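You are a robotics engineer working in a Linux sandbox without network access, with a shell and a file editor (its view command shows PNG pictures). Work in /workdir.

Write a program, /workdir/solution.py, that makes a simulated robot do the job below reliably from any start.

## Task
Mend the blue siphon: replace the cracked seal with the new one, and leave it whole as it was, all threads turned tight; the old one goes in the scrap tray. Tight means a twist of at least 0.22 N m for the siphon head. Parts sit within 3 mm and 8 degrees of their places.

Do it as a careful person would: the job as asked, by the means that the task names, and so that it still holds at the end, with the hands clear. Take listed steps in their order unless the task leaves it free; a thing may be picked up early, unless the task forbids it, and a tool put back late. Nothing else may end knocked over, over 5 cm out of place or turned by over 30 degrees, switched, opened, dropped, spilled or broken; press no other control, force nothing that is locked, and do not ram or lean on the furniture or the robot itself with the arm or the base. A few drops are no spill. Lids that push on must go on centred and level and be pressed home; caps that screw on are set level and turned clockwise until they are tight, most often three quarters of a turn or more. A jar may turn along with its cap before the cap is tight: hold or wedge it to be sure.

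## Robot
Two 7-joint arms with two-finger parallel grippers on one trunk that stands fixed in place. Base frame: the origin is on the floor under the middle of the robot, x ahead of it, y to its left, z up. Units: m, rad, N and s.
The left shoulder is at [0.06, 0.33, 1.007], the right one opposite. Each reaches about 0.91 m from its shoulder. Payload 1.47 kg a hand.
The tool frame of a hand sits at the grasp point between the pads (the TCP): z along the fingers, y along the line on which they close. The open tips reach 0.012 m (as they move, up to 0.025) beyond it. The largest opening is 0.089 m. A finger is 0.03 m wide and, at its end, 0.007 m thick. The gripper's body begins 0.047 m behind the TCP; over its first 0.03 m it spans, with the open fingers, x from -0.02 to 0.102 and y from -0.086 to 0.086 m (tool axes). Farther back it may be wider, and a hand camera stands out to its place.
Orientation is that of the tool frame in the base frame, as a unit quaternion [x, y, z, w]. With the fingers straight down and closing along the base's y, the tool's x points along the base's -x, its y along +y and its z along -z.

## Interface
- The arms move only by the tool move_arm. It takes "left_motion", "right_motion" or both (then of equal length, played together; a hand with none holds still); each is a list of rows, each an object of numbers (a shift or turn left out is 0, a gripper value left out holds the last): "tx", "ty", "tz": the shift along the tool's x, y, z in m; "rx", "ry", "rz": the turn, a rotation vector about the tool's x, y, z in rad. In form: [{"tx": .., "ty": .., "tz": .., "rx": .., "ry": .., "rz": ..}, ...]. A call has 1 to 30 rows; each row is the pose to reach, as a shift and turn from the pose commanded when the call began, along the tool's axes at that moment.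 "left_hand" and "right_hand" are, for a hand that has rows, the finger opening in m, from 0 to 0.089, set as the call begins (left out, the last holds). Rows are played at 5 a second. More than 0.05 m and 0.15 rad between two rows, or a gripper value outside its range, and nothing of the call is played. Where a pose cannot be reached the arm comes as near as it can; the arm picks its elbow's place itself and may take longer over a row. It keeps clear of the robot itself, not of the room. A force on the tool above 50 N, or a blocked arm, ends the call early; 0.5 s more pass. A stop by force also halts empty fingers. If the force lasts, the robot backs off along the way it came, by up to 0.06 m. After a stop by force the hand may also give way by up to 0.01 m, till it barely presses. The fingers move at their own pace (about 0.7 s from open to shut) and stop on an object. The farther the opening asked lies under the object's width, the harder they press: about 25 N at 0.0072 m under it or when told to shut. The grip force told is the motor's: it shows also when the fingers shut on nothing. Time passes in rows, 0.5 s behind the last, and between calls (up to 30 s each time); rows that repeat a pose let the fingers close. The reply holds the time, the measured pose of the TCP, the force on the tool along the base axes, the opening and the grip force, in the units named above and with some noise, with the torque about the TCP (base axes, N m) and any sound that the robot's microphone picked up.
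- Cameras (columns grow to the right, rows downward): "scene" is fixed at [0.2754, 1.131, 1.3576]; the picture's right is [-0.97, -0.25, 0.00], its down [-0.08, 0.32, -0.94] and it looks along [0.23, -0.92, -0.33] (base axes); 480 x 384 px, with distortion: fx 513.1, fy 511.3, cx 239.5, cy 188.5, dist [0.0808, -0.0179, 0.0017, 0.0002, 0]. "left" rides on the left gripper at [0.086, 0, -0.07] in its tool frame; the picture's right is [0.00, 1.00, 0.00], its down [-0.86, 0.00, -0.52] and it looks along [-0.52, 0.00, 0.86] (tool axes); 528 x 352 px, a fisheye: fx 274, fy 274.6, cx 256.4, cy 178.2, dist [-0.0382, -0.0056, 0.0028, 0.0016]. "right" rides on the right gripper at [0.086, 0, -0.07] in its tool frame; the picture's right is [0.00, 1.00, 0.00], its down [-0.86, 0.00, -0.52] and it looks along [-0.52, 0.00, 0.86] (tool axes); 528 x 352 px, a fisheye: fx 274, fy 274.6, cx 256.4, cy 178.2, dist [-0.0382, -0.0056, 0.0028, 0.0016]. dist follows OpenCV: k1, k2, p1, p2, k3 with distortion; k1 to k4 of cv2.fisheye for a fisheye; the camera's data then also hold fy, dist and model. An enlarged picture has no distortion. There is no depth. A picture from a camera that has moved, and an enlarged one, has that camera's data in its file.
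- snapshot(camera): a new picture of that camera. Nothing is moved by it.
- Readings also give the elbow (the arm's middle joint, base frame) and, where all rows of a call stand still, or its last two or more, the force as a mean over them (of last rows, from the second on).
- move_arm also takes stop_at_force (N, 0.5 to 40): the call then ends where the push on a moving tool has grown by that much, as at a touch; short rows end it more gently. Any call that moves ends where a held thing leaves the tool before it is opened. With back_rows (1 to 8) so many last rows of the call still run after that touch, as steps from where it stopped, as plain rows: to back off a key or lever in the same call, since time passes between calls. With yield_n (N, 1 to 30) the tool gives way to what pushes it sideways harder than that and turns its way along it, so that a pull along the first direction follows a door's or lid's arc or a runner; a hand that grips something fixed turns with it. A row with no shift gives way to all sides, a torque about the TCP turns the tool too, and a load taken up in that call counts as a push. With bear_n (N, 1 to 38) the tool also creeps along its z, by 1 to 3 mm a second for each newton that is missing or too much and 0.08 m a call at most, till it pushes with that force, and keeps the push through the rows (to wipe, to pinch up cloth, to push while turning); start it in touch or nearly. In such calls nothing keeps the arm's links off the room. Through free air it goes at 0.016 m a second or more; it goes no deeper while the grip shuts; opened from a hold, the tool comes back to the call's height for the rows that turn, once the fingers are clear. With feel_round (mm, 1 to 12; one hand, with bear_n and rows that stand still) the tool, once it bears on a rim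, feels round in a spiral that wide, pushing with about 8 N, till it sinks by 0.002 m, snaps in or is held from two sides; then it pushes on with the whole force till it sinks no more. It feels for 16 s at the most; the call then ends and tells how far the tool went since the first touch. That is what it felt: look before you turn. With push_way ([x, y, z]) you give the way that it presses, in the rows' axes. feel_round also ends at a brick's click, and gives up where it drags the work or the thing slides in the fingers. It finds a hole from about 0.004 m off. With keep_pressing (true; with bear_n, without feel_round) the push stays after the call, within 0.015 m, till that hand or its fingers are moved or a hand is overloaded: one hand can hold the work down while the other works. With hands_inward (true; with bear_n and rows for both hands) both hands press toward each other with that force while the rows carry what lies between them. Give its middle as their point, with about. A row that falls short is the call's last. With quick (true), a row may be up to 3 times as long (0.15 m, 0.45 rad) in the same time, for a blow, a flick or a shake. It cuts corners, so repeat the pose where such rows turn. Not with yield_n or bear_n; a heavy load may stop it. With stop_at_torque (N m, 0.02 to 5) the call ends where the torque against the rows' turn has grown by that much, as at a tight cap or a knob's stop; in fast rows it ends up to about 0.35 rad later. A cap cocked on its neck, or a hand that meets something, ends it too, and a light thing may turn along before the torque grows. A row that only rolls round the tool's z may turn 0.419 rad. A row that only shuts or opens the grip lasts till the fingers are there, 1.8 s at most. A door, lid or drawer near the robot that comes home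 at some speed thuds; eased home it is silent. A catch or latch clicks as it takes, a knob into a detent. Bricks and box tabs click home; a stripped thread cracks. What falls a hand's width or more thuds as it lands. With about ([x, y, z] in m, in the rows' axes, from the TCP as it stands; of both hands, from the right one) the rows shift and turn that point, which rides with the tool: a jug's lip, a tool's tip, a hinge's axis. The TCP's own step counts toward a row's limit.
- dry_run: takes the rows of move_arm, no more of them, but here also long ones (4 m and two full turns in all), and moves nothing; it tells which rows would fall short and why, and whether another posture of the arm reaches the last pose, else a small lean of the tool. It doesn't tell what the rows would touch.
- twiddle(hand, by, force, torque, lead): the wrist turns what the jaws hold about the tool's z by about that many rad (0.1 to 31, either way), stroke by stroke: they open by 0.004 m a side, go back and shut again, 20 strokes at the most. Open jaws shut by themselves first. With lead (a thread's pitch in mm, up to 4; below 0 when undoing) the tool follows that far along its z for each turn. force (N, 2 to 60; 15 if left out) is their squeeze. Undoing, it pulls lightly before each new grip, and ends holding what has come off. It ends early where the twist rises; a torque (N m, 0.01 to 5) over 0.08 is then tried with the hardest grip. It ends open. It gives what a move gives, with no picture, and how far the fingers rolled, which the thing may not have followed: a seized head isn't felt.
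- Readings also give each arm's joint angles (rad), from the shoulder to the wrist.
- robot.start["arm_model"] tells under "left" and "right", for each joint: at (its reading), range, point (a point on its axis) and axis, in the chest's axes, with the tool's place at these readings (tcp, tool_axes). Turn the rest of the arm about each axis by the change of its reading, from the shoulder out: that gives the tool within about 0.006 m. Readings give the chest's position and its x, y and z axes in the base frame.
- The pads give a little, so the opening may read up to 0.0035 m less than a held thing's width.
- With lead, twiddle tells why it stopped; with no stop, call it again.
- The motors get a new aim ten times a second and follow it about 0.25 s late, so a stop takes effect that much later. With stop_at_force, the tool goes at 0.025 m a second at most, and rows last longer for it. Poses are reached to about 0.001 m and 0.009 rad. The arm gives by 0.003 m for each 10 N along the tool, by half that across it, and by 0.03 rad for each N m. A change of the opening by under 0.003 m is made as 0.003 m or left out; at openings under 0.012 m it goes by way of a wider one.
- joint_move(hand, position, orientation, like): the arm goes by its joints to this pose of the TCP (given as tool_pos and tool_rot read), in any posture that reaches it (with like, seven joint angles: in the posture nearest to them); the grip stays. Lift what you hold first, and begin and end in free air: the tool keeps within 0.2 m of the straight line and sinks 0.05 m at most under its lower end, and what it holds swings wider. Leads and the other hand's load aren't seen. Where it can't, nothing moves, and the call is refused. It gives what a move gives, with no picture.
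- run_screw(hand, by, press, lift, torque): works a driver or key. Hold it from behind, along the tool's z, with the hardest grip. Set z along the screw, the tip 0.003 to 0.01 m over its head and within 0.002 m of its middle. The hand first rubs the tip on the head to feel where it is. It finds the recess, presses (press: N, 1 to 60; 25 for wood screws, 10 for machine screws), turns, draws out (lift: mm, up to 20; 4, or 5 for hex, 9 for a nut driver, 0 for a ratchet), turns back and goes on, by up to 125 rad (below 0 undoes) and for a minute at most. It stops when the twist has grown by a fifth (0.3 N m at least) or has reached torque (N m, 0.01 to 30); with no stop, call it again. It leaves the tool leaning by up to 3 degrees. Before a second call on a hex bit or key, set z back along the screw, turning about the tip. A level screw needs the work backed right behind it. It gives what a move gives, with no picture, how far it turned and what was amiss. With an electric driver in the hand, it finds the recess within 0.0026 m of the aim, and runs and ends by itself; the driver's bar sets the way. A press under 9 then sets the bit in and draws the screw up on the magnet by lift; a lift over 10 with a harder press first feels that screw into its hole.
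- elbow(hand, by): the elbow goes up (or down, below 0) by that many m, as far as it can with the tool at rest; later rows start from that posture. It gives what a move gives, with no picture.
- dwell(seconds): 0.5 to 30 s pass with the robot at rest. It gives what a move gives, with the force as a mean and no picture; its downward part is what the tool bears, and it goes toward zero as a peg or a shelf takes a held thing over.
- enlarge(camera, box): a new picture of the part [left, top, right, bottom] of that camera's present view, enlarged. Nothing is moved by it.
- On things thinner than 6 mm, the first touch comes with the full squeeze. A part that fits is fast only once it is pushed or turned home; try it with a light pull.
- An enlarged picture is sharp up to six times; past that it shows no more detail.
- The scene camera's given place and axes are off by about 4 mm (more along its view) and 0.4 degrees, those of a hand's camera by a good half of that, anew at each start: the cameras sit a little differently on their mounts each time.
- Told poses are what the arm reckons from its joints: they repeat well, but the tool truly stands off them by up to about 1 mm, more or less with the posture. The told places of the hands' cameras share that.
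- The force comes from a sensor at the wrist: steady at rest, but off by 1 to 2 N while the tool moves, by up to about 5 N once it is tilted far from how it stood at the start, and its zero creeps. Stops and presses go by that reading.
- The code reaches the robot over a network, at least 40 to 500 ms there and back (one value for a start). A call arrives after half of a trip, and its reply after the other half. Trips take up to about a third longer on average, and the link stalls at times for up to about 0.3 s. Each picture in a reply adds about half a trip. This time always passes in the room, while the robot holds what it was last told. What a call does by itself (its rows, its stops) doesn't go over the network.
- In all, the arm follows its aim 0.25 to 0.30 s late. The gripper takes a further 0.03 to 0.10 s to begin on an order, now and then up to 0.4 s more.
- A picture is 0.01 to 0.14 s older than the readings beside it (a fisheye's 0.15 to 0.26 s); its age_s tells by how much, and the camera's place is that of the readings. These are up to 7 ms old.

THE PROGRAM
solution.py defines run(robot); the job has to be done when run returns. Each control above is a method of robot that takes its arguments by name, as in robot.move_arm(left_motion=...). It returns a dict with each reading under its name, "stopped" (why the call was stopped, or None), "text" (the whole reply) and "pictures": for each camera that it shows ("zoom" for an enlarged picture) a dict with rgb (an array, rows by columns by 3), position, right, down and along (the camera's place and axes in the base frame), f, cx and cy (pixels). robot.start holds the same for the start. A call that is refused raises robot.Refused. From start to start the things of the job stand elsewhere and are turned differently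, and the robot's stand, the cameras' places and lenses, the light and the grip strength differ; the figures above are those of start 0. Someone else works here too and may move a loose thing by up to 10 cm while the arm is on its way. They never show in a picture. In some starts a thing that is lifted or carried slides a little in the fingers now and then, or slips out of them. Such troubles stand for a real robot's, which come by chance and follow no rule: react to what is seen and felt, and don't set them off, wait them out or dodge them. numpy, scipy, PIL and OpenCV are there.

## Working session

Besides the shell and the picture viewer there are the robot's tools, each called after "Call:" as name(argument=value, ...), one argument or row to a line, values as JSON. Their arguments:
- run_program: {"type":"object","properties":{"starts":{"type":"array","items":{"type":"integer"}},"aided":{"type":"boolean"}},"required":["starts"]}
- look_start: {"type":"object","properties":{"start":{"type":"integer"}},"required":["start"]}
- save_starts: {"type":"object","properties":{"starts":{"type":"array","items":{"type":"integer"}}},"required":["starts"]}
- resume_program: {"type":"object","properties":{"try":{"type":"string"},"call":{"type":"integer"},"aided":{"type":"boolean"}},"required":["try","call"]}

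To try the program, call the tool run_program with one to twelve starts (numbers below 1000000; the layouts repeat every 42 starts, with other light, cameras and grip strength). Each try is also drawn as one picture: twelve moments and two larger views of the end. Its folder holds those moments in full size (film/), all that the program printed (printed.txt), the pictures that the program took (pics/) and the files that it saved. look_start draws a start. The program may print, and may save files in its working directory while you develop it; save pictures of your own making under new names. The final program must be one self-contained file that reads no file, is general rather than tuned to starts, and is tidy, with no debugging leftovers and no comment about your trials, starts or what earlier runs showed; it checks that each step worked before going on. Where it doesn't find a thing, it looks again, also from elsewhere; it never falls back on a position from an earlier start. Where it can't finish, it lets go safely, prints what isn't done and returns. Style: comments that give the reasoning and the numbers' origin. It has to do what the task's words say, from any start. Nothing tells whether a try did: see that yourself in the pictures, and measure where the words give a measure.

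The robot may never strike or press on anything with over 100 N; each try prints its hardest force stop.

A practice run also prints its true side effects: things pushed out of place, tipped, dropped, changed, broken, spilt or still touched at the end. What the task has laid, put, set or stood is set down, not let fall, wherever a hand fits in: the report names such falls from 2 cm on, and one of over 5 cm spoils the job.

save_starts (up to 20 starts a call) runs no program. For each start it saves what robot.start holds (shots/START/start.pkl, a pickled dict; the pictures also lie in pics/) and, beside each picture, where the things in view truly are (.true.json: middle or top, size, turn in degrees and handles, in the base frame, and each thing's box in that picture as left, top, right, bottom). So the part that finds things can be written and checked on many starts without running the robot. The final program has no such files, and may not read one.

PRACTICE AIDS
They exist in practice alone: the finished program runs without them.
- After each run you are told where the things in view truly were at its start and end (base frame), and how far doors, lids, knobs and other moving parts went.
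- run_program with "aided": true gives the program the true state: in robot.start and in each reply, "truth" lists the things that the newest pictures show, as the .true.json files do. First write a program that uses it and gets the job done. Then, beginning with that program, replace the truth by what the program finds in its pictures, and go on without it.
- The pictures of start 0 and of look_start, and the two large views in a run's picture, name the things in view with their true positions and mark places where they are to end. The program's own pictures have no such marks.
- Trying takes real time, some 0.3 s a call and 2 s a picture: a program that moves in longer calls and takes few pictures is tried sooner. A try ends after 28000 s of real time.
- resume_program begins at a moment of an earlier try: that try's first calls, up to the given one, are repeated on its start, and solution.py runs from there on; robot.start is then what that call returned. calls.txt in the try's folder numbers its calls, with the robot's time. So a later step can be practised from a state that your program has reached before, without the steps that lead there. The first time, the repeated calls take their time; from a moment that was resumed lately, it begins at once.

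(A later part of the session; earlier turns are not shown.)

```bash
cd /workdir && ls && wc -l src/*.py solution.py && cat build.sh
```

```text
build.sh
cs.py
data.py
dev.py
e1.py
e10.py
e11.py
e12.py
e13.py
e14.py
e15.py
e16.py
e17.py
e2.py
e3.py
e4.py
e5.py
e6.py
e7.py
e8.py
e9.py
ed.py
geo.py
h1.py
h10.py
h11.py
h12.py
h13.py
h14.py
h15.py
h16.py
h17.py
h18.py
h19.py
h2.py
h20.py
h21.py
h22.py
h23.py
h24.py
h25.py
h26.py
h27.py
h28.py
h3.py
h4.py
h5.py
h6.py
h7.py
h8.py
h9.py
lg.sh
mk.sh
mkresume.py
mont.py
my
off
old
pics
probe.py
runs
shots
solution.py
src
start0
t1.py
t10.py
t11.py
t12.py
t13.py
t14.py
t15.py
t16.py
t17.py
t18.py
t19.py
t2.py
t20.py
t21.py
t22.py
t23.py
t24.py
t25.py
t26.py
t27.py
t28.py
t29.py
t3.py
t30.py
t31.py
t32.py
t33.py
t34.py
t35.py
t36.py
t37.py
t4.py
t5.py
t6.py
t7.py
t8.py
t9.py
tab.py
toy.py
toy2.py
   114 src/hooks.py
    68 src/hooks_v1.py
   190 src/p1_base.py
   168 src/p2_view.py
   232 src/p3_fine.py
   261 src/p4_arm.py
   929 src/p5_job.py
    16 src/x.py
    65 src/x_b.py
    46 src/x_c.py
    33 src/x_drop.py
    41 src/x_drop2.py
    78 src/x_eng.py
    13 src/x_feel.py
    20 src/x_tol.py
    54 src/x_top.py
  1894 solution.py
  4222 total
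cd /workdir && cat src/p1_base.py src/p2_view.py src/p3_fine.py src/p4_arm.py src/p5_job.py ${1:+src/$1} > solution.py && python3 -c "import ast;ast.parse(open('/workdir/solution.py').read())"
```

```bash
cd /workdir && cat src/p1_base.py src/p2_view.py src/p3_fine.py
```

```text
"""Mend the blue siphon: swap its cracked seal for the new one.

The head is unscrewed and set aside, the brass valve that stands in the seal is set aside, the cracked seal
goes into the scrap tray, and the siphon is put together again as its instruction board shows: seal (stem
down), valve, head. One hand holds the flask's neck while the other turns the head.

Lengths are in m, angles in rad, places in the base frame unless a comment says otherwise.
"""
from collections import namedtuple
from contextlib import suppress
from dataclasses import dataclass, replace
from itertools import product

import cv2
import numpy as np
from scipy.spatial.transform import Rotation

DEG = np.pi / 180
UP = np.array([0.0, 0.0, 1.0])


class Unfinished(Exception):
    """The job can't be taken any further; the message says why."""


class Dropped(Exception):
    """A part has slipped out of the fingers."""


def wrap(angle):
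    return (angle + np.pi) % (2 * np.pi) - np.pi


def heading(angle):
    return np.array([np.cos(angle), np.sin(angle)])


def bearing(vector):
    return np.arctan2(vector[1], vector[0])


def yaw_of(axes):
    """The turn about the vertical of a frame whose y axis is about level."""
    return np.arctan2(-axes[0, 1], axes[1, 1])


def at(xy, z):
    """Points with these ground coordinates at height z."""
    xy = np.asarray(xy, float)[..., :2]
    xy, z = np.broadcast_arrays(xy, np.asarray(z, float)[..., None])
    return np.concatenate([xy, z[..., :1]], axis=-1)


def apart(a, b):
    return float(np.hypot(a[0] - b[0], a[1] - b[1]))


# ---------------------------------------------------------------------------------------------------------
# The things. Their sizes are measured on enlarged pictures of them; their places are always looked up.
# ---------------------------------------------------------------------------------------------------------
TABLE = 0.74                      # height of the table top
LINER = TABLE + 0.004             # and of the floors of the dish and the tray
FLASK_RADIUS = 0.042
NECK_GRIP = TABLE + 0.145         # the neck is bare from 0.126 to 0.163 up, and a finger is 0.03 wide
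NECK_WIDTH = 0.042
PITCH = 0.003                     # of the head's thread
THREAD = 1074 * DEG               # from where the thread starts to where the head is tight
STIFFNESS = 0.0135 / DEG          # N m: how the twist rises as the head comes to bear on the seal
TIGHT = 0.31                      # N m: the 0.22 asked, the thread's own drag of 0.04, and 0.05 for the sensor
LOOSE = PITCH * THREAD / (2 * np.pi)        # so it stands this much higher on the thread's start
# Twelve times in a turn, the seal snags in the neck: there a jog can make it spring up and throw the valve
# off. One such turn is where it lies square to the flask, so it is set in midway between two of them.
SNAG = 30 * DEG


def turned(*profile):
    """The corners of a round piece, from pairs of radius and height in mm."""
    circle = heading(np.arange(0, 360, 7.5) * DEG).T
    return np.concatenate([at(radius * circle, height) for radius, height in profile]) / 1000


def bar(width, *profile):
    """The corners of a flat piece, from its side view in mm."""
    return np.array([(x, side * width / 2, z) for x, z in profile for side in (-1, 1)]) / 1000


def pipe(radius, *ends):
    """The corners of a straight pipe with round ends, from the side view of its middle line in mm."""
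    ball = turned(*(radius * heading(np.arange(-60, 61, 30) * DEG).T))[::3]
    return np.concatenate([ball + np.array([x, 0, z]) / 1000 for x, z in ends])


@dataclass(eq=False)
class Thing:
    """Heights count from the thing's foot, except seat. The head's x axis points along its spout."""
    name: str
    shape: dict             # convex pieces, listed under the tone that sets them off from their surroundings
    radius: float
    top: float              # height of the edge by which it is located
    face: dict = None       # what shows clearly of it from above, where that isn't its whole shape
    yaws: tuple = (0,)      # the turns (degrees) at which it looks different
    rests: tuple = ()       # how it can rest besides upright: a lean, and a roll about its own axis (degrees)
    seat: float = 0.0       # height of its foot when it is home in the flask
    catch: float = 0.0      # it stops more than this short of its seat when it lands on the edge there
    band: float = 0.0       # the height at which it is gripped
    width: float = 0.0      # what the opening reads on it, lightly gripped
    gape: float = 0.0       # the opening on the way down

    def corners(self):
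        return np.concatenate([piece for pieces in self.shape.values() for piece in pieces] + [np.zeros((1, 3))])

    # What it means when the thing stops so far short of its seat. It may have slid down in the fingers by 0.005.
    def is_home(self, short):
        return -0.005 < short <= self.catch

    def is_on_edge(self, short):
        return self.catch < short < self.catch + 0.007


LEVER = [bar(13.6, (1.7, 70.4), (-51.3, 63.9), (-51, 59.5), (3.5, 65.3)),
         bar(13.6, (-51.3, 63.9), (-56.8, 53.9), (-55.5, 51.6), (-51, 59.5))]
DOME = turned((24.3, 20), (24.3, 49), (23.4, 54), (22.3, 58), (19.5, 61), (10, 65))
COLLAR = turned((23.5, 1.2), (25.8, 3.5), (25.8, 20.5))
SPOUT = [pipe(5.2, (20, 52.2), (44.3, 52.2)), pipe(5.2, (46, 51.2), (53, 36.4))]
# The rests with leans up to 30 degrees are askew on the flask; the others are the flat sides of a part's hull.
HEAD = Thing("head", {"red": LEVER, "grey": [DOME, COLLAR, *SPOUT]}, face={"red": LEVER, "grey": [DOME]},
             radius=0.026, top=0.052, yaws=range(0, 360, 10),
             rests=(*product((15, 30), (0, 180)), (60, 180), *product((93,), (-108, -73, 73, 108)),
                    *product((142,), (-100, -57, 57, 100)), (162, 0), (173, 180)),
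             seat=TABLE + 0.163, catch=0.005, band=0.0235, width=0.0488, gape=0.076)
# A fallen head may lie on something grey. Then only its lever and its black collar are sure to show.
FALLEN_HEAD = {"red": LEVER, "dark": [COLLAR]}
VALVE = Thing("valve", {"yellow": [turned((5.2, 0), (5.9, 2), (5.9, 6)), turned((10.2, 6), (10.2, 17.9), (4, 19.6)),
                                   turned((4, 19), (4, 25))]}, face={"yellow": [turned((10.35, 17), (10.35, 17.8))]},
              radius=0.0105, top=0.018, rests=((20, 0), (53, 0), (90, 0), (133, 0)),
              seat=TABLE + 0.183, catch=0.0035, band=0.012, width=0.0208, gape=0.044)
NEW_SEAL = Thing("new seal", {"red": [turned((10.5, 0), (10.5, 7)), turned((16.8, 7), (16.8, 17.5))]},
                 radius=0.017, top=0.018, rests=((20, 0), (47, 0), (90, 0), (160, 0)),
                 seat=TABLE + 0.171, catch=0.005, band=0.012, width=0.0315, gape=0.052)
OLD_SEAL = replace(NEW_SEAL, name="cracked seal", shape={"dark": NEW_SEAL.shape["red"]})
# The neck is located by the black hole in the floor of its bore, which is sharper than its chamfered rim.
NECK = Thing("flask", {"bright": [turned((19.55, 14.5), (19.55, 15))]}, radius=0.02, top=0.0058,
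             face={"dark": [turned((3.9, 5.7), (3.9, 5.8))]}, seat=HEAD.seat)
TRAY = Thing("scrap tray", {"yellow": [bar(100, (-50, 27), (-50, 28), (50, 28), (50, 27))]},
             radius=0.071, top=0.028, yaws=range(0, 90, 5))
MENDED = [NECK, NEW_SEAL, VALVE, HEAD]          # from the bottom up


class Lie(namedtuple("Lie", "foot axes")):
    """How a thing lies: the place of its foot, and its axes."""

    def place(self, points):
        return self.foot + np.asarray(points) @ self.axes.T

    def shifted(self, by):
        return Lie(self.foot + by, self.axes)

    @property
    def upright(self):
        return self.axes[2, 2] > np.cos(8 * DEG)


def resting(thing, xy, floor, yaw=0.0, lean=0.0, roll=0.0):
    """The lie that leans toward yaw, with the gripped band over xy and the lowest corner on the floor."""
    axes = Rotation.from_euler("zyz", [roll, lean, yaw]).as_matrix()
    return Lie(at(xy[:2] - thing.band * axes[:2, 2], floor - (thing.corners() @ axes[2]).min()), axes)


def all_round(thing, xy, floor, lean, roll):
    """The lies in one of the thing's rests, in all directions."""
    return [resting(thing, xy, floor, yaw * DEG, lean * DEG, roll * DEG) for yaw in range(0, 360, 12)]


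def fallen(thing, lie):
    """Whether this is the head, leaning by more than it can while it sits askew on the flask."""
    return thing is HEAD and lie.axes[2, 2] < np.cos(45 * DEG)


def shape_of(thing, lie):
    return FALLEN_HEAD if fallen(thing, lie) else thing.shape


def middle(thing, lie):
    return lie.place(thing.band * UP)


def floor_of(thing, lie):
    return lie.place(thing.corners())[:, 2].min()


# ---------------------------------------------------------------------------------------------------------
# Pictures
# ---------------------------------------------------------------------------------------------------------
# Hue range (degrees) and saturation range of each paint. Sun and shade change a paint's brightness tenfold
# but these only a little, so brightness is left out.
PAINTS = {
    "red": (-20, 21, 0.60, 1.0),
    "yellow": (33, 57, 0.60, 1.0),
    "flask": (198, 234, 0.66, 1.0),
    "table": (183, 226, 0.20, 0.66),
    "bluish": (160, 240, 0.11, 1.0),        # either of the last two, even in glare
}


def paint_mask(rgb, paint):
    hue, saturation, value = cv2.split(cv2.cvtColor(rgb.astype(np.float32) / 255, cv2.COLOR_RGB2HSV))
    low, high, pale, deep = PAINTS[paint]
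    # Below 4 % of full brightness the grain decides the hue.
    return ((hue - low) % 360 <= high - low) & (saturation >= pale) & (saturation <= deep) & (value > 0.04)


class View:
    """A picture with its camera. shift corrects the camera's told place."""

    def __init__(self, picture, shift=(0.0, 0.0, 0.0)):
        self.picture = picture
        self.rgb = np.asarray(picture["rgb"])
        self.position = np.array(picture["position"], float) + shift
        u, _, vt = np.linalg.svd(np.array([picture["right"], picture["down"], picture["along"]], float).T)
        self.axes = u @ vt

    def project(self, points):
        """Pixels of points; those behind the camera come out far outside the picture."""
        x, y, z = np.moveaxis((np.asarray(points, float) - self.position) @ self.axes, -1, 0)
        model, k = self.picture.get("model"), self.picture.get("dist")
        if model == "fisheye":
            r = np.hypot(x, y) + 1e-12
            t = np.arctan2(r, z)
            scale = t * (1 + k[0] * t**2 + k[1] * t**4 + k[2] * t**6 + k[3] * t**8) / r
            u, v, valid = x * scale, y * scale, t < 1.0          # the lens goes black beyond 1 rad
        else:
            valid = z > 0.5 * np.hypot(x, y)
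            u, v = x / np.where(valid, z, 1), y / np.where(valid, z, 1)
            if model == "radial":
                r2 = u * u + v * v
                gain = 1 + k[0] * r2 + k[1] * r2**2 + k[4] * r2**3
                u, v = (u * gain + 2 * k[2] * u * v + k[3] * (r2 + 2 * u * u),
                        v * gain + k[2] * (r2 + 2 * v * v) + 2 * k[3] * u * v)
        f = self.picture["f"]
        pixels = np.stack([f * u + self.picture["cx"], self.picture.get("fy", f) * v + self.picture["cy"]], -1)
        return np.where(valid[..., None], pixels, -1e3)

    def sees(self, points):
        pixels = self.project(points)
        return ((pixels >= 0) & (pixels <= np.array(self.rgb.shape[1::-1]) - 1)).all(-1)

    def sample(self, points, image=None):
        """Values of the picture, or of an image made from it, at a 2-d array of points; 0 where unseen."""
        image = self.rgb if image is None else image
        pixels = self.project(points).astype(np.float32)
        return cv2.remap(image.astype(np.float32), pixels[..., 0], pixels[..., 1], cv2.INTER_LINEAR)

    def share(self, paint, points):
        return self.sample(points, paint_mask(self.rgb, paint))


def square(centre, half, cell):
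    """Ground coordinates of a square of cells: x grows along the first index, y along the second."""
    steps = np.arange(-half, half + cell / 2, cell)
    return np.stack(np.meshgrid(centre[0] + steps, centre[1] + steps, indexing="ij"), -1)


def ring_mean(image, inner, outer, cell):
    """For each cell, the image's mean between two distances from it."""
    distance = np.linalg.norm(square((0, 0), np.ceil(outer / cell) * cell, cell), axis=-1)
    kernel = ((distance >= inner) & (distance <= outer)).astype(np.float32)
    return cv2.filter2D(image.astype(np.float32), -1, kernel / kernel.sum(), borderType=cv2.BORDER_CONSTANT)


def peak(score, cells):
    index = np.unravel_index(np.argmax(score), score.shape)
    return cells[index], float(score[index])


# ---------------------------------------------------------------------------------------------------------
# Finding things from afar. Each view is laid onto level planes; a thing lies where the views agree.
# ---------------------------------------------------------------------------------------------------------
CELL = 0.004
FIELD = square((0.58, 0.0), 0.42, CELL)         # all of the table that the arms can reach


def spot_flask(views):
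    """The flask's axis: deep blue fills its body in every view, and ends at its sides."""
    score = np.zeros(FIELD.shape[:2])
    for view in views:
        blue = paint_mask(view.rgb, "flask")
        away = FIELD - view.position[:2]
        across = away[..., ::-1] * [-1, 1] / (np.linalg.norm(away, axis=-1, keepdims=True) + 1e-9)
        weights = {-0.055: -0.5, -0.03: 1, 0.0: 1, 0.03: 1, 0.055: -0.5}
        heights = (0.03, 0.05, 0.07, 0.09)
        seen = sum(weight * view.sample(at(FIELD + offset * across, TABLE + z), blue)
                   for offset, weight in weights.items() for z in heights) / (3 * len(heights))
        # The root favours a place that all views support over one that a single view fills.
        score += np.sqrt(np.clip(seen, 0, 1))
    place, best = peak(cv2.GaussianBlur(score, (0, 0), 1.5), FIELD)
    return place if best > 1.15 else None


def bare_table(views, flask):
    """Cells that show the table's paint in a view that isn't looking at them through the flask."""
    votes = np.zeros(FIELD.shape[:2])
    for view in views:
        hidden = np.zeros(votes.shape, bool)
        for z in np.arange(0.0, 0.14, 0.02):
            crossing = FIELD + (view.position[:2] - FIELD) * z / (view.position[2] - TABLE)
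            hidden |= np.linalg.norm(crossing - flask, axis=-1) < FLASK_RADIUS + 0.008
        votes += (view.share("table", at(FIELD, TABLE)) > 0.5) & ~hidden
    bare = cv2.morphologyEx((votes > 0).astype(np.uint8), cv2.MORPH_OPEN, np.ones((3, 3), np.uint8))
    labels = cv2.connectedComponents(bare, connectivity=4)[1]
    around = labels[(np.linalg.norm(FIELD - flask, axis=-1) < 0.15) & (bare > 0)]
    return labels == np.bincount(around).argmax() if around.size else bare > 0


def inland(bare):
    """For each cell, how far it lies inside the table's edge."""
< truncated lines 316-337 >
...ice. The board's red drawings have no table around them."""
    scores = []
    for view in views:
        red = view.share("red", at(FIELD, TABLE + 0.016))
        scores.append(np.clip(ring_mean(red, 0, 0.017, CELL) - 2 * ring_mean(red, 0.028, 0.04, CELL), 0, 1))
    second = np.sort(scores, axis=0)[-2]
    place, best = peak(second * (ring_mean(bare, 0.05, 0.1, CELL) > 0.2), FIELD)
    return place if best > 0.3 else None


def dish_yaw(views, dish):
    """The turn of the square dish, to about a degree: four times the slope's bearing is the same on all sides."""
    ground = square(dish, 0.07, 0.001)
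    distance = np.linalg.norm(ground - dish, axis=-1)
    rim = (distance > 0.034) & (distance < 0.058)
    total = 0
    for view in views:
        dx, dy = np.gradient(cv2.GaussianBlur(view.share("table", at(ground, TABLE + 0.008)), (0, 0), 2))
        total += np.sum(((dx**2 + dy**2) * np.exp(4j * np.arctan2(dy, dx)))[rim])
    return np.angle(total) / 4


# ---------------------------------------------------------------------------------------------------------
# Measuring things from close by: a model's outline is laid onto the edges in the picture.
# ---------------------------------------------------------------------------------------------------------
# A tone is the least of some weighted sums of log red, log green, log blue and 1. Logarithms make it the same
# in sun and shade; the weights make the step from the surroundings to the thing about 1 or more.
TONES = {"red": [(2, -2, 0, 0)], "yellow": [(0, 2, -2, 0), (-3, 3, 0, 2.4)], "grey": [(3, 0, -3, 0)],
         "dark": [(0, 0, -2, 0), (-2, 0, 0, 1), (3, 0, -3, 2.25)], "bright": [(2, 0, 0, 0)]}
# Steel on the blue table makes such a step too. So an edge counts only where the tone inside it reaches this
# much: half of what the part's own paint has at its palest.
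PALEST = {"red": 0.5, "yellow": 0.6, "dark": 1.0, "grey": -np.inf, "bright": -np.inf}

# The ways a fit may move its model: each row is a shift and a turn, in the base frame.
SLIDE, RISE, SPIN = np.eye(6)[:2], np.eye(6)[2:3], np.eye(6)[5:]


class Patch:
    """The tones that a view shows around a point, laid on the level plane through that point."""

    def __init__(self, view, tones, centre, half, cell):
        self.eye, self.level, self.cell = view.position, centre[2], cell
        grid = square(centre, half, cell).transpose(1, 0, 2)
        self.corner = grid[0, 0]
        blur = max(0.5 * cell * view.picture["f"] / np.linalg.norm(centre - self.eye), 0.8)
        # 4 % of full brightness is added so that the grain in dark places doesn't count.
        logs = cv2.GaussianBlur(np.log(view.rgb.astype(np.float32) / 255 + 0.04), (0, 0), blur)
        logs = np.where(view.sees(at(grid, self.level))[..., None], view.sample(at(grid, self.level), logs), np.nan)
        self.images = {tone: np.min([logs @ np.float32(form[:3]) + form[3] for form in TONES[tone]], axis=0)
                       for tone in tones}

    def flat(self, points):
        rays = points - self.eye
        return (self.eye[:2] + rays[..., :2] / rays[..., 2:] * (self.level - self.eye[2]) - self.corner) / self.cell

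    def outline(self, pieces, lie, spacing):
        """Points on the pieces' common outline, their outward directions in the patch, and their weights.

        Lower edges weigh less: seen at a glancing angle, the wall above them mirrors what lies around it.
        """
        solids = [lie.place(piece) for piece in pieces]
        flats = [self.flat(solid).astype(np.float32) for solid in solids]
        hulls = [cv2.convexHull(flat, returnPoints=False)[:, 0] for flat in flats]
        found = []
        for solid, flat, hull in zip(solids, flats, hulls):
            ring = np.r_[hull, hull[0]]
            sides = np.diff(flat[ring], axis=0)
            marks = np.r_[0, np.cumsum(np.linalg.norm(sides, axis=1))]
            along = np.arange(spacing / 2 / self.cell, marks[-1], spacing / self.cell)
            side = sides[np.searchsorted(marks, along) - 1]
            normals = side[:, ::-1] * [1, -1] / np.linalg.norm(side, axis=1, keepdims=True)
            points = np.stack([np.interp(along, marks, values) for values in solid[ring].T], axis=1)
            weights = np.where(points[:, 2] > solid[:, 2].mean() - 0.005, 1.0, 0.25)
            free = [all(cv2.pointPolygonTest(f[h], tuple(pixel), False) < 0 for f, h in zip(flats, hulls))
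                    for pixel in self.flat(points) + normals * 0.0005 / self.cell]
            found.append((points[free], normals[free], weights[free]))
        return map(np.concatenate, zip(*found))


def extent(shape, lie):
    """The middle of a shape as it lies, and its radius about that."""
    points = lie.place(np.concatenate([piece for pieces in shape.values() for piece in pieces]))
    centre = (points.min(axis=0) + points.max(axis=0)) / 2
    return centre, np.linalg.norm(points - centre, axis=1).max()


def match(view, shape, lies, reach, count=1):
    """Shift each lie over level ground, by up to reach, to where most of its outline is on edges.

    Returns pairs of that share and the lie, the best first; for each lie, count such places.
    """
    cell, band = 0.001, 2           # the tone is compared 2 mm inside and outside the outline
    centre, size = extent(shape, lies[0])
    patch = Patch(view, shape, centre, reach + 3 * size + 0.04, cell)
    n = round(reach / cell)
    shifts = square((0, 0), n * cell, cell).transpose(1, 0, 2)
    results = []
    for lie in lies:
        score, total = np.zeros(shifts.shape[:2], np.float32), 0.0
        for tone, pieces in shape.items():
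            points, normals, weights = patch.outline(pieces, lie, 0.002)
            pairs = patch.flat(points)[:, None] + np.array([[-band], [band]]) * normals[:, None]
            for pair, weight in zip(np.rint(pairs).astype(int), weights):
                inner, outer = (patch.images[tone][v - n:v + n + 1, u - n:u + n + 1] for u, v in pair)
                score += weight * np.fmin(np.fmax(inner - outer, 0), 1) * (inner > PALEST[tone])
            total += weights.sum()
        score = cv2.GaussianBlur(score / total, (0, 0), 1.0)
        # What lies above the patch's plane is nearer to the camera, so it moves by less.
        scale = (patch.eye[2] - points[:, 2].mean()) / (patch.eye[2] - patch.level)
        for _ in range(count):
            shift, best = peak(score, shifts)
            results.append((best, lie.shifted(at(shift * scale, 0.0))))
            score[np.linalg.norm(shifts - shift, axis=-1) < 2 * size] = 0
    return sorted(results, key=lambda result: -result[0])


def settle(view, shape, lie, *freedoms):
    """Draw the outline onto the nearest edges.

    Returns the share of the outline that ends within 0.4 mm of an edge, and the lie.
    """
    cell, freedoms = 0.0002, np.concatenate(freedoms)
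    centre, size = extent(shape, lie)
    patch = Patch(view, shape, centre, 1.3 * size + 0.012, cell)
    for reach in (0.003, 0.002, 0.001, 0.001):
        pivot = extent(shape, lie)[0]
        offsets = np.arange(-round(reach / cell) - 1, round(reach / cell) + 2)
        found = []
        for tone, pieces in shape.items():
            points, normals, weights = patch.outline(pieces, lie, 0.0006)
            pixels = patch.flat(points)
            probes = (pixels[:, None] + offsets[:, None] * normals[:, None]).astype(np.float32)
            profile = cv2.remap(patch.images[tone], probes[..., 0], probes[..., 1], cv2.INTER_LINEAR,
                                borderMode=cv2.BORDER_REPLICATE)
            fall = np.fmax(profile[:, :-2] - profile[:, 2:], 0) * (profile > PALEST[tone]).any(axis=1)[:, None]
            fall *= np.abs(np.arange(fall.shape[1]) - fall.argmax(axis=1)[:, None]) <= 2
            steps = fall.sum(axis=1) / 2
            misses = cell * (fall @ offsets[1:-1]) / (2 * steps + 1e-9)
            speeds = freedoms[:, None, :3] + np.cross(freedoms[:, None, 3:], points - pivot)
            slopes = ((patch.flat(points + 1e-5 * speeds) - pixels) * normals).sum(axis=-1).T * cell / 1e-5
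            found.append((slopes, misses, np.minimum(steps, 1), weights))
        slopes, misses, steps, weights = map(np.concatenate, zip(*found))
        amounts = np.zeros(len(freedoms))
        for spread in np.geomspace(reach, 0.0002, 8):        # edges of other things count less and less
            trust = np.sqrt(weights * steps / (1 + ((misses - slopes @ amounts) / spread)**2))
            amounts = np.linalg.lstsq(slopes * trust[:, None], misses * trust, rcond=1e-4)[0]
        shift, turn = np.split(amounts @ freedoms, 2)
        if np.linalg.norm(shift) > 0.015 or np.linalg.norm(turn) > 0.6:      # there is no such thing here
            return 0.0, lie
        turn = Rotation.from_rotvec(turn).as_matrix()
        lie = Lie(pivot + turn @ (lie.foot - pivot) + shift, turn @ lie.axes)
    return np.average((np.abs(misses - slopes @ amounts) < 0.0004) & (steps > 0.25), weights=weights), lie


def right_end_up(view, lie, stem, step):
    """The lie of a seal or the valve, turned over if the picture shows its other end.

    The outline is the same from both. But where the stem, of this radius, points to the camera, the shading
    changes by more than this step nearly all round its edge.
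    """
    sight = view.position - lie.foot
    facing = sight @ lie.axes[:, 2] / np.linalg.norm(sight)
    if abs(facing) < 0.7:           # from the side, the stem stands out of the outline
        return lie
    over = Lie(lie.place(0.0243 * UP), lie.axes * [-1, 1, -1])         # with its wide part in the same place
    face_on, stem_on = (lie, over) if facing > 0 else (over, lie)
    radii = stem + np.arange(-0.0015, 0.0016, 0.00025)
    shade = view.sample(stem_on.place(at(radii[:, None, None] * heading(np.arange(0, 360, 5) * DEG).T, 0.0)),
                        cv2.GaussianBlur(np.log(view.rgb.mean(axis=-1) / 255 + 0.04), (0, 0), 1.0))
    steps = np.abs(shade[4:] - shade[:-4]).max(axis=0)
    return stem_on if np.percentile(steps, 25) > step else face_on


def tipped_fits(view, part, xy, floor, reach):
    """Pairs of share and lie, for the ways in which the part can rest other than upright."""
    for rest in part.rests:
        lies = all_round(part, xy, floor, *rest)
        shape, shifts = shape_of(part, lies[0]), [SLIDE]
        fits = match(view, shape, lies, reach)[:4]
        if shape is FALLEN_HEAD:        # it may have stayed on top of the bars of a grate, which are 0.024 high
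            fits += match(view, shape, all_round(part, xy, floor + 0.024, *rest), reach)[:4]
            shifts.append(RISE)
        for lie in [lie for score, lie in fits if score > 0.4]:
            # A round part looks the same however it is turned about its own axis.
            turns = np.c_[np.zeros((3, 3)), lie.axes.T][:3 if part is HEAD else 2]
            share, lie = settle(view, shape, lie, turns, *shifts)
            if fallen(part, lie):       # from the side, the head's model is a millimetre off
                share = match(view, FALLEN_HEAD, [lie], 0.002)[0][0] - 0.1
            if not lie.upright:
                yield share - 0.1, lie      # it has more ways to fit by chance


def wrong_paint(view, thing, lie):
    """Whether the colour inside an outline that fits shows it to be something else."""
    inside = (lie.place(thing.corners()) + middle(thing, lie))[None] / 2
    if thing is OLD_SEAL:       # on a light ground, the new seal passes for dark too
        return view.share("red", inside).mean() > 0.15
    # Brown makes the same step in tone as brass, but even in glare a third of the valve is yellow.
    return thing is VALVE and view.share("yellow", inside).mean() < 0.1


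def recognise(view, thing, guess, reach):
    """How the thing lies, if it is within reach of the guess, else None. Its height comes from its size."""
    xy, floor, face = middle(thing, guess), floor_of(thing, guess), thing.face or thing.shape
    freedoms = [SLIDE] + [SPIN] * (len(thing.yaws) > 1)
    # No picture tells the turn of a round part, so it keeps that of the guess.
    lies = [resting(thing, xy, floor, yaw_of(guess.axes) + yaw * DEG) for yaw in thing.yaws]
    score, rough = match(view, face, lies, reach)[0]
    share, lie = settle(view, face, rough, *freedoms)
    if thing.rests:         # with its height free, an outline may also swell onto the edge of what lies under it
        free_share, free = settle(view, face, rough, *freedoms, RISE)
        if free_share > share - 0.05 and abs(free.foot[2] - floor) < 0.015:
            share, lie = free_share, free
    fits = [(share if score > 0.4 else 0.0, lie)]
    # Nine tenths of a round part's outline lie on edges, but only seven tenths of the head's, which is partly
    # grey on grey. With a quarter less, the thing may have tipped.
    if fits[0][0] < (0.55 if thing is HEAD else 0.68):
        fits += tipped_fits(view, thing, xy, floor, reach)
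    share, lie = max(fits, key=lambda fit: fit[0])
    if thing is VALVE and not lie.upright:
        # Its flanks mirror the table, and may show no sharp edge. The rough match is then still over 0.75; on
        # the tray's rim, the only other yellow thing near, it stays under 0.55.
        share = max(share, match(view, thing.shape, [lie], 0.002)[0][0] - 0.15)
    if share < (0.35 if thing in (HEAD, TRAY) else 0.5) or wrong_paint(view, thing, lie):
        return None
    if thing is NEW_SEAL:
        lie = right_end_up(view, lie, 0.0105, 0.055)        # its two ends give up to 0.03 and from 0.09
    if thing is VALVE and lie.upright:
        lie = right_end_up(view, lie, 0.006, 0.2)           # up to 0.06 and about 0.5
    if thing is not HEAD and not lie.upright:       # a round part: let its x axis lie the way it leans
        axis = lie.axes[:, 2]
        lie = resting(thing, middle(thing, lie), floor, bearing(axis), np.arccos(np.clip(axis[2], -1, 1)))
    return lie


def clutter(view, part, lie):
    """The places, within the fingers' span round a small part on the table, where something else stands."""
    covered = np.uint8(~paint_mask(view.rgb, "bluish"))
    centre = middle(part, lie)
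    own = view.project(centre + 1.25 * (lie.place(part.corners()) - centre))
    cv2.fillConvexPoly(covered, cv2.convexHull(np.int32(own)), 0)
    # The things here are about 0.025 high. So a cell is taken if the sight is barred both low and high over it.
    ground = square(centre, part.gape / 2 + 0.02, 0.002)
    taken = np.minimum(*(view.sample(at(ground, TABLE + z), covered) for z in (0.008, 0.02))) > 0.5
    taken = cv2.morphologyEx(np.uint8(taken), cv2.MORPH_OPEN, np.ones((2, 2), np.uint8), anchor=(0, 0)) > 0
    return ground[::2, ::2][taken[::2, ::2]]


def levelled(view, thing, lie, floor):
    """The lie, moved along the line of sight until it rests on a floor of this height."""
    ray = lie.place(thing.top * UP) - view.position
    return lie.shifted(ray * (floor - floor_of(thing, lie)) / ray[2])
```

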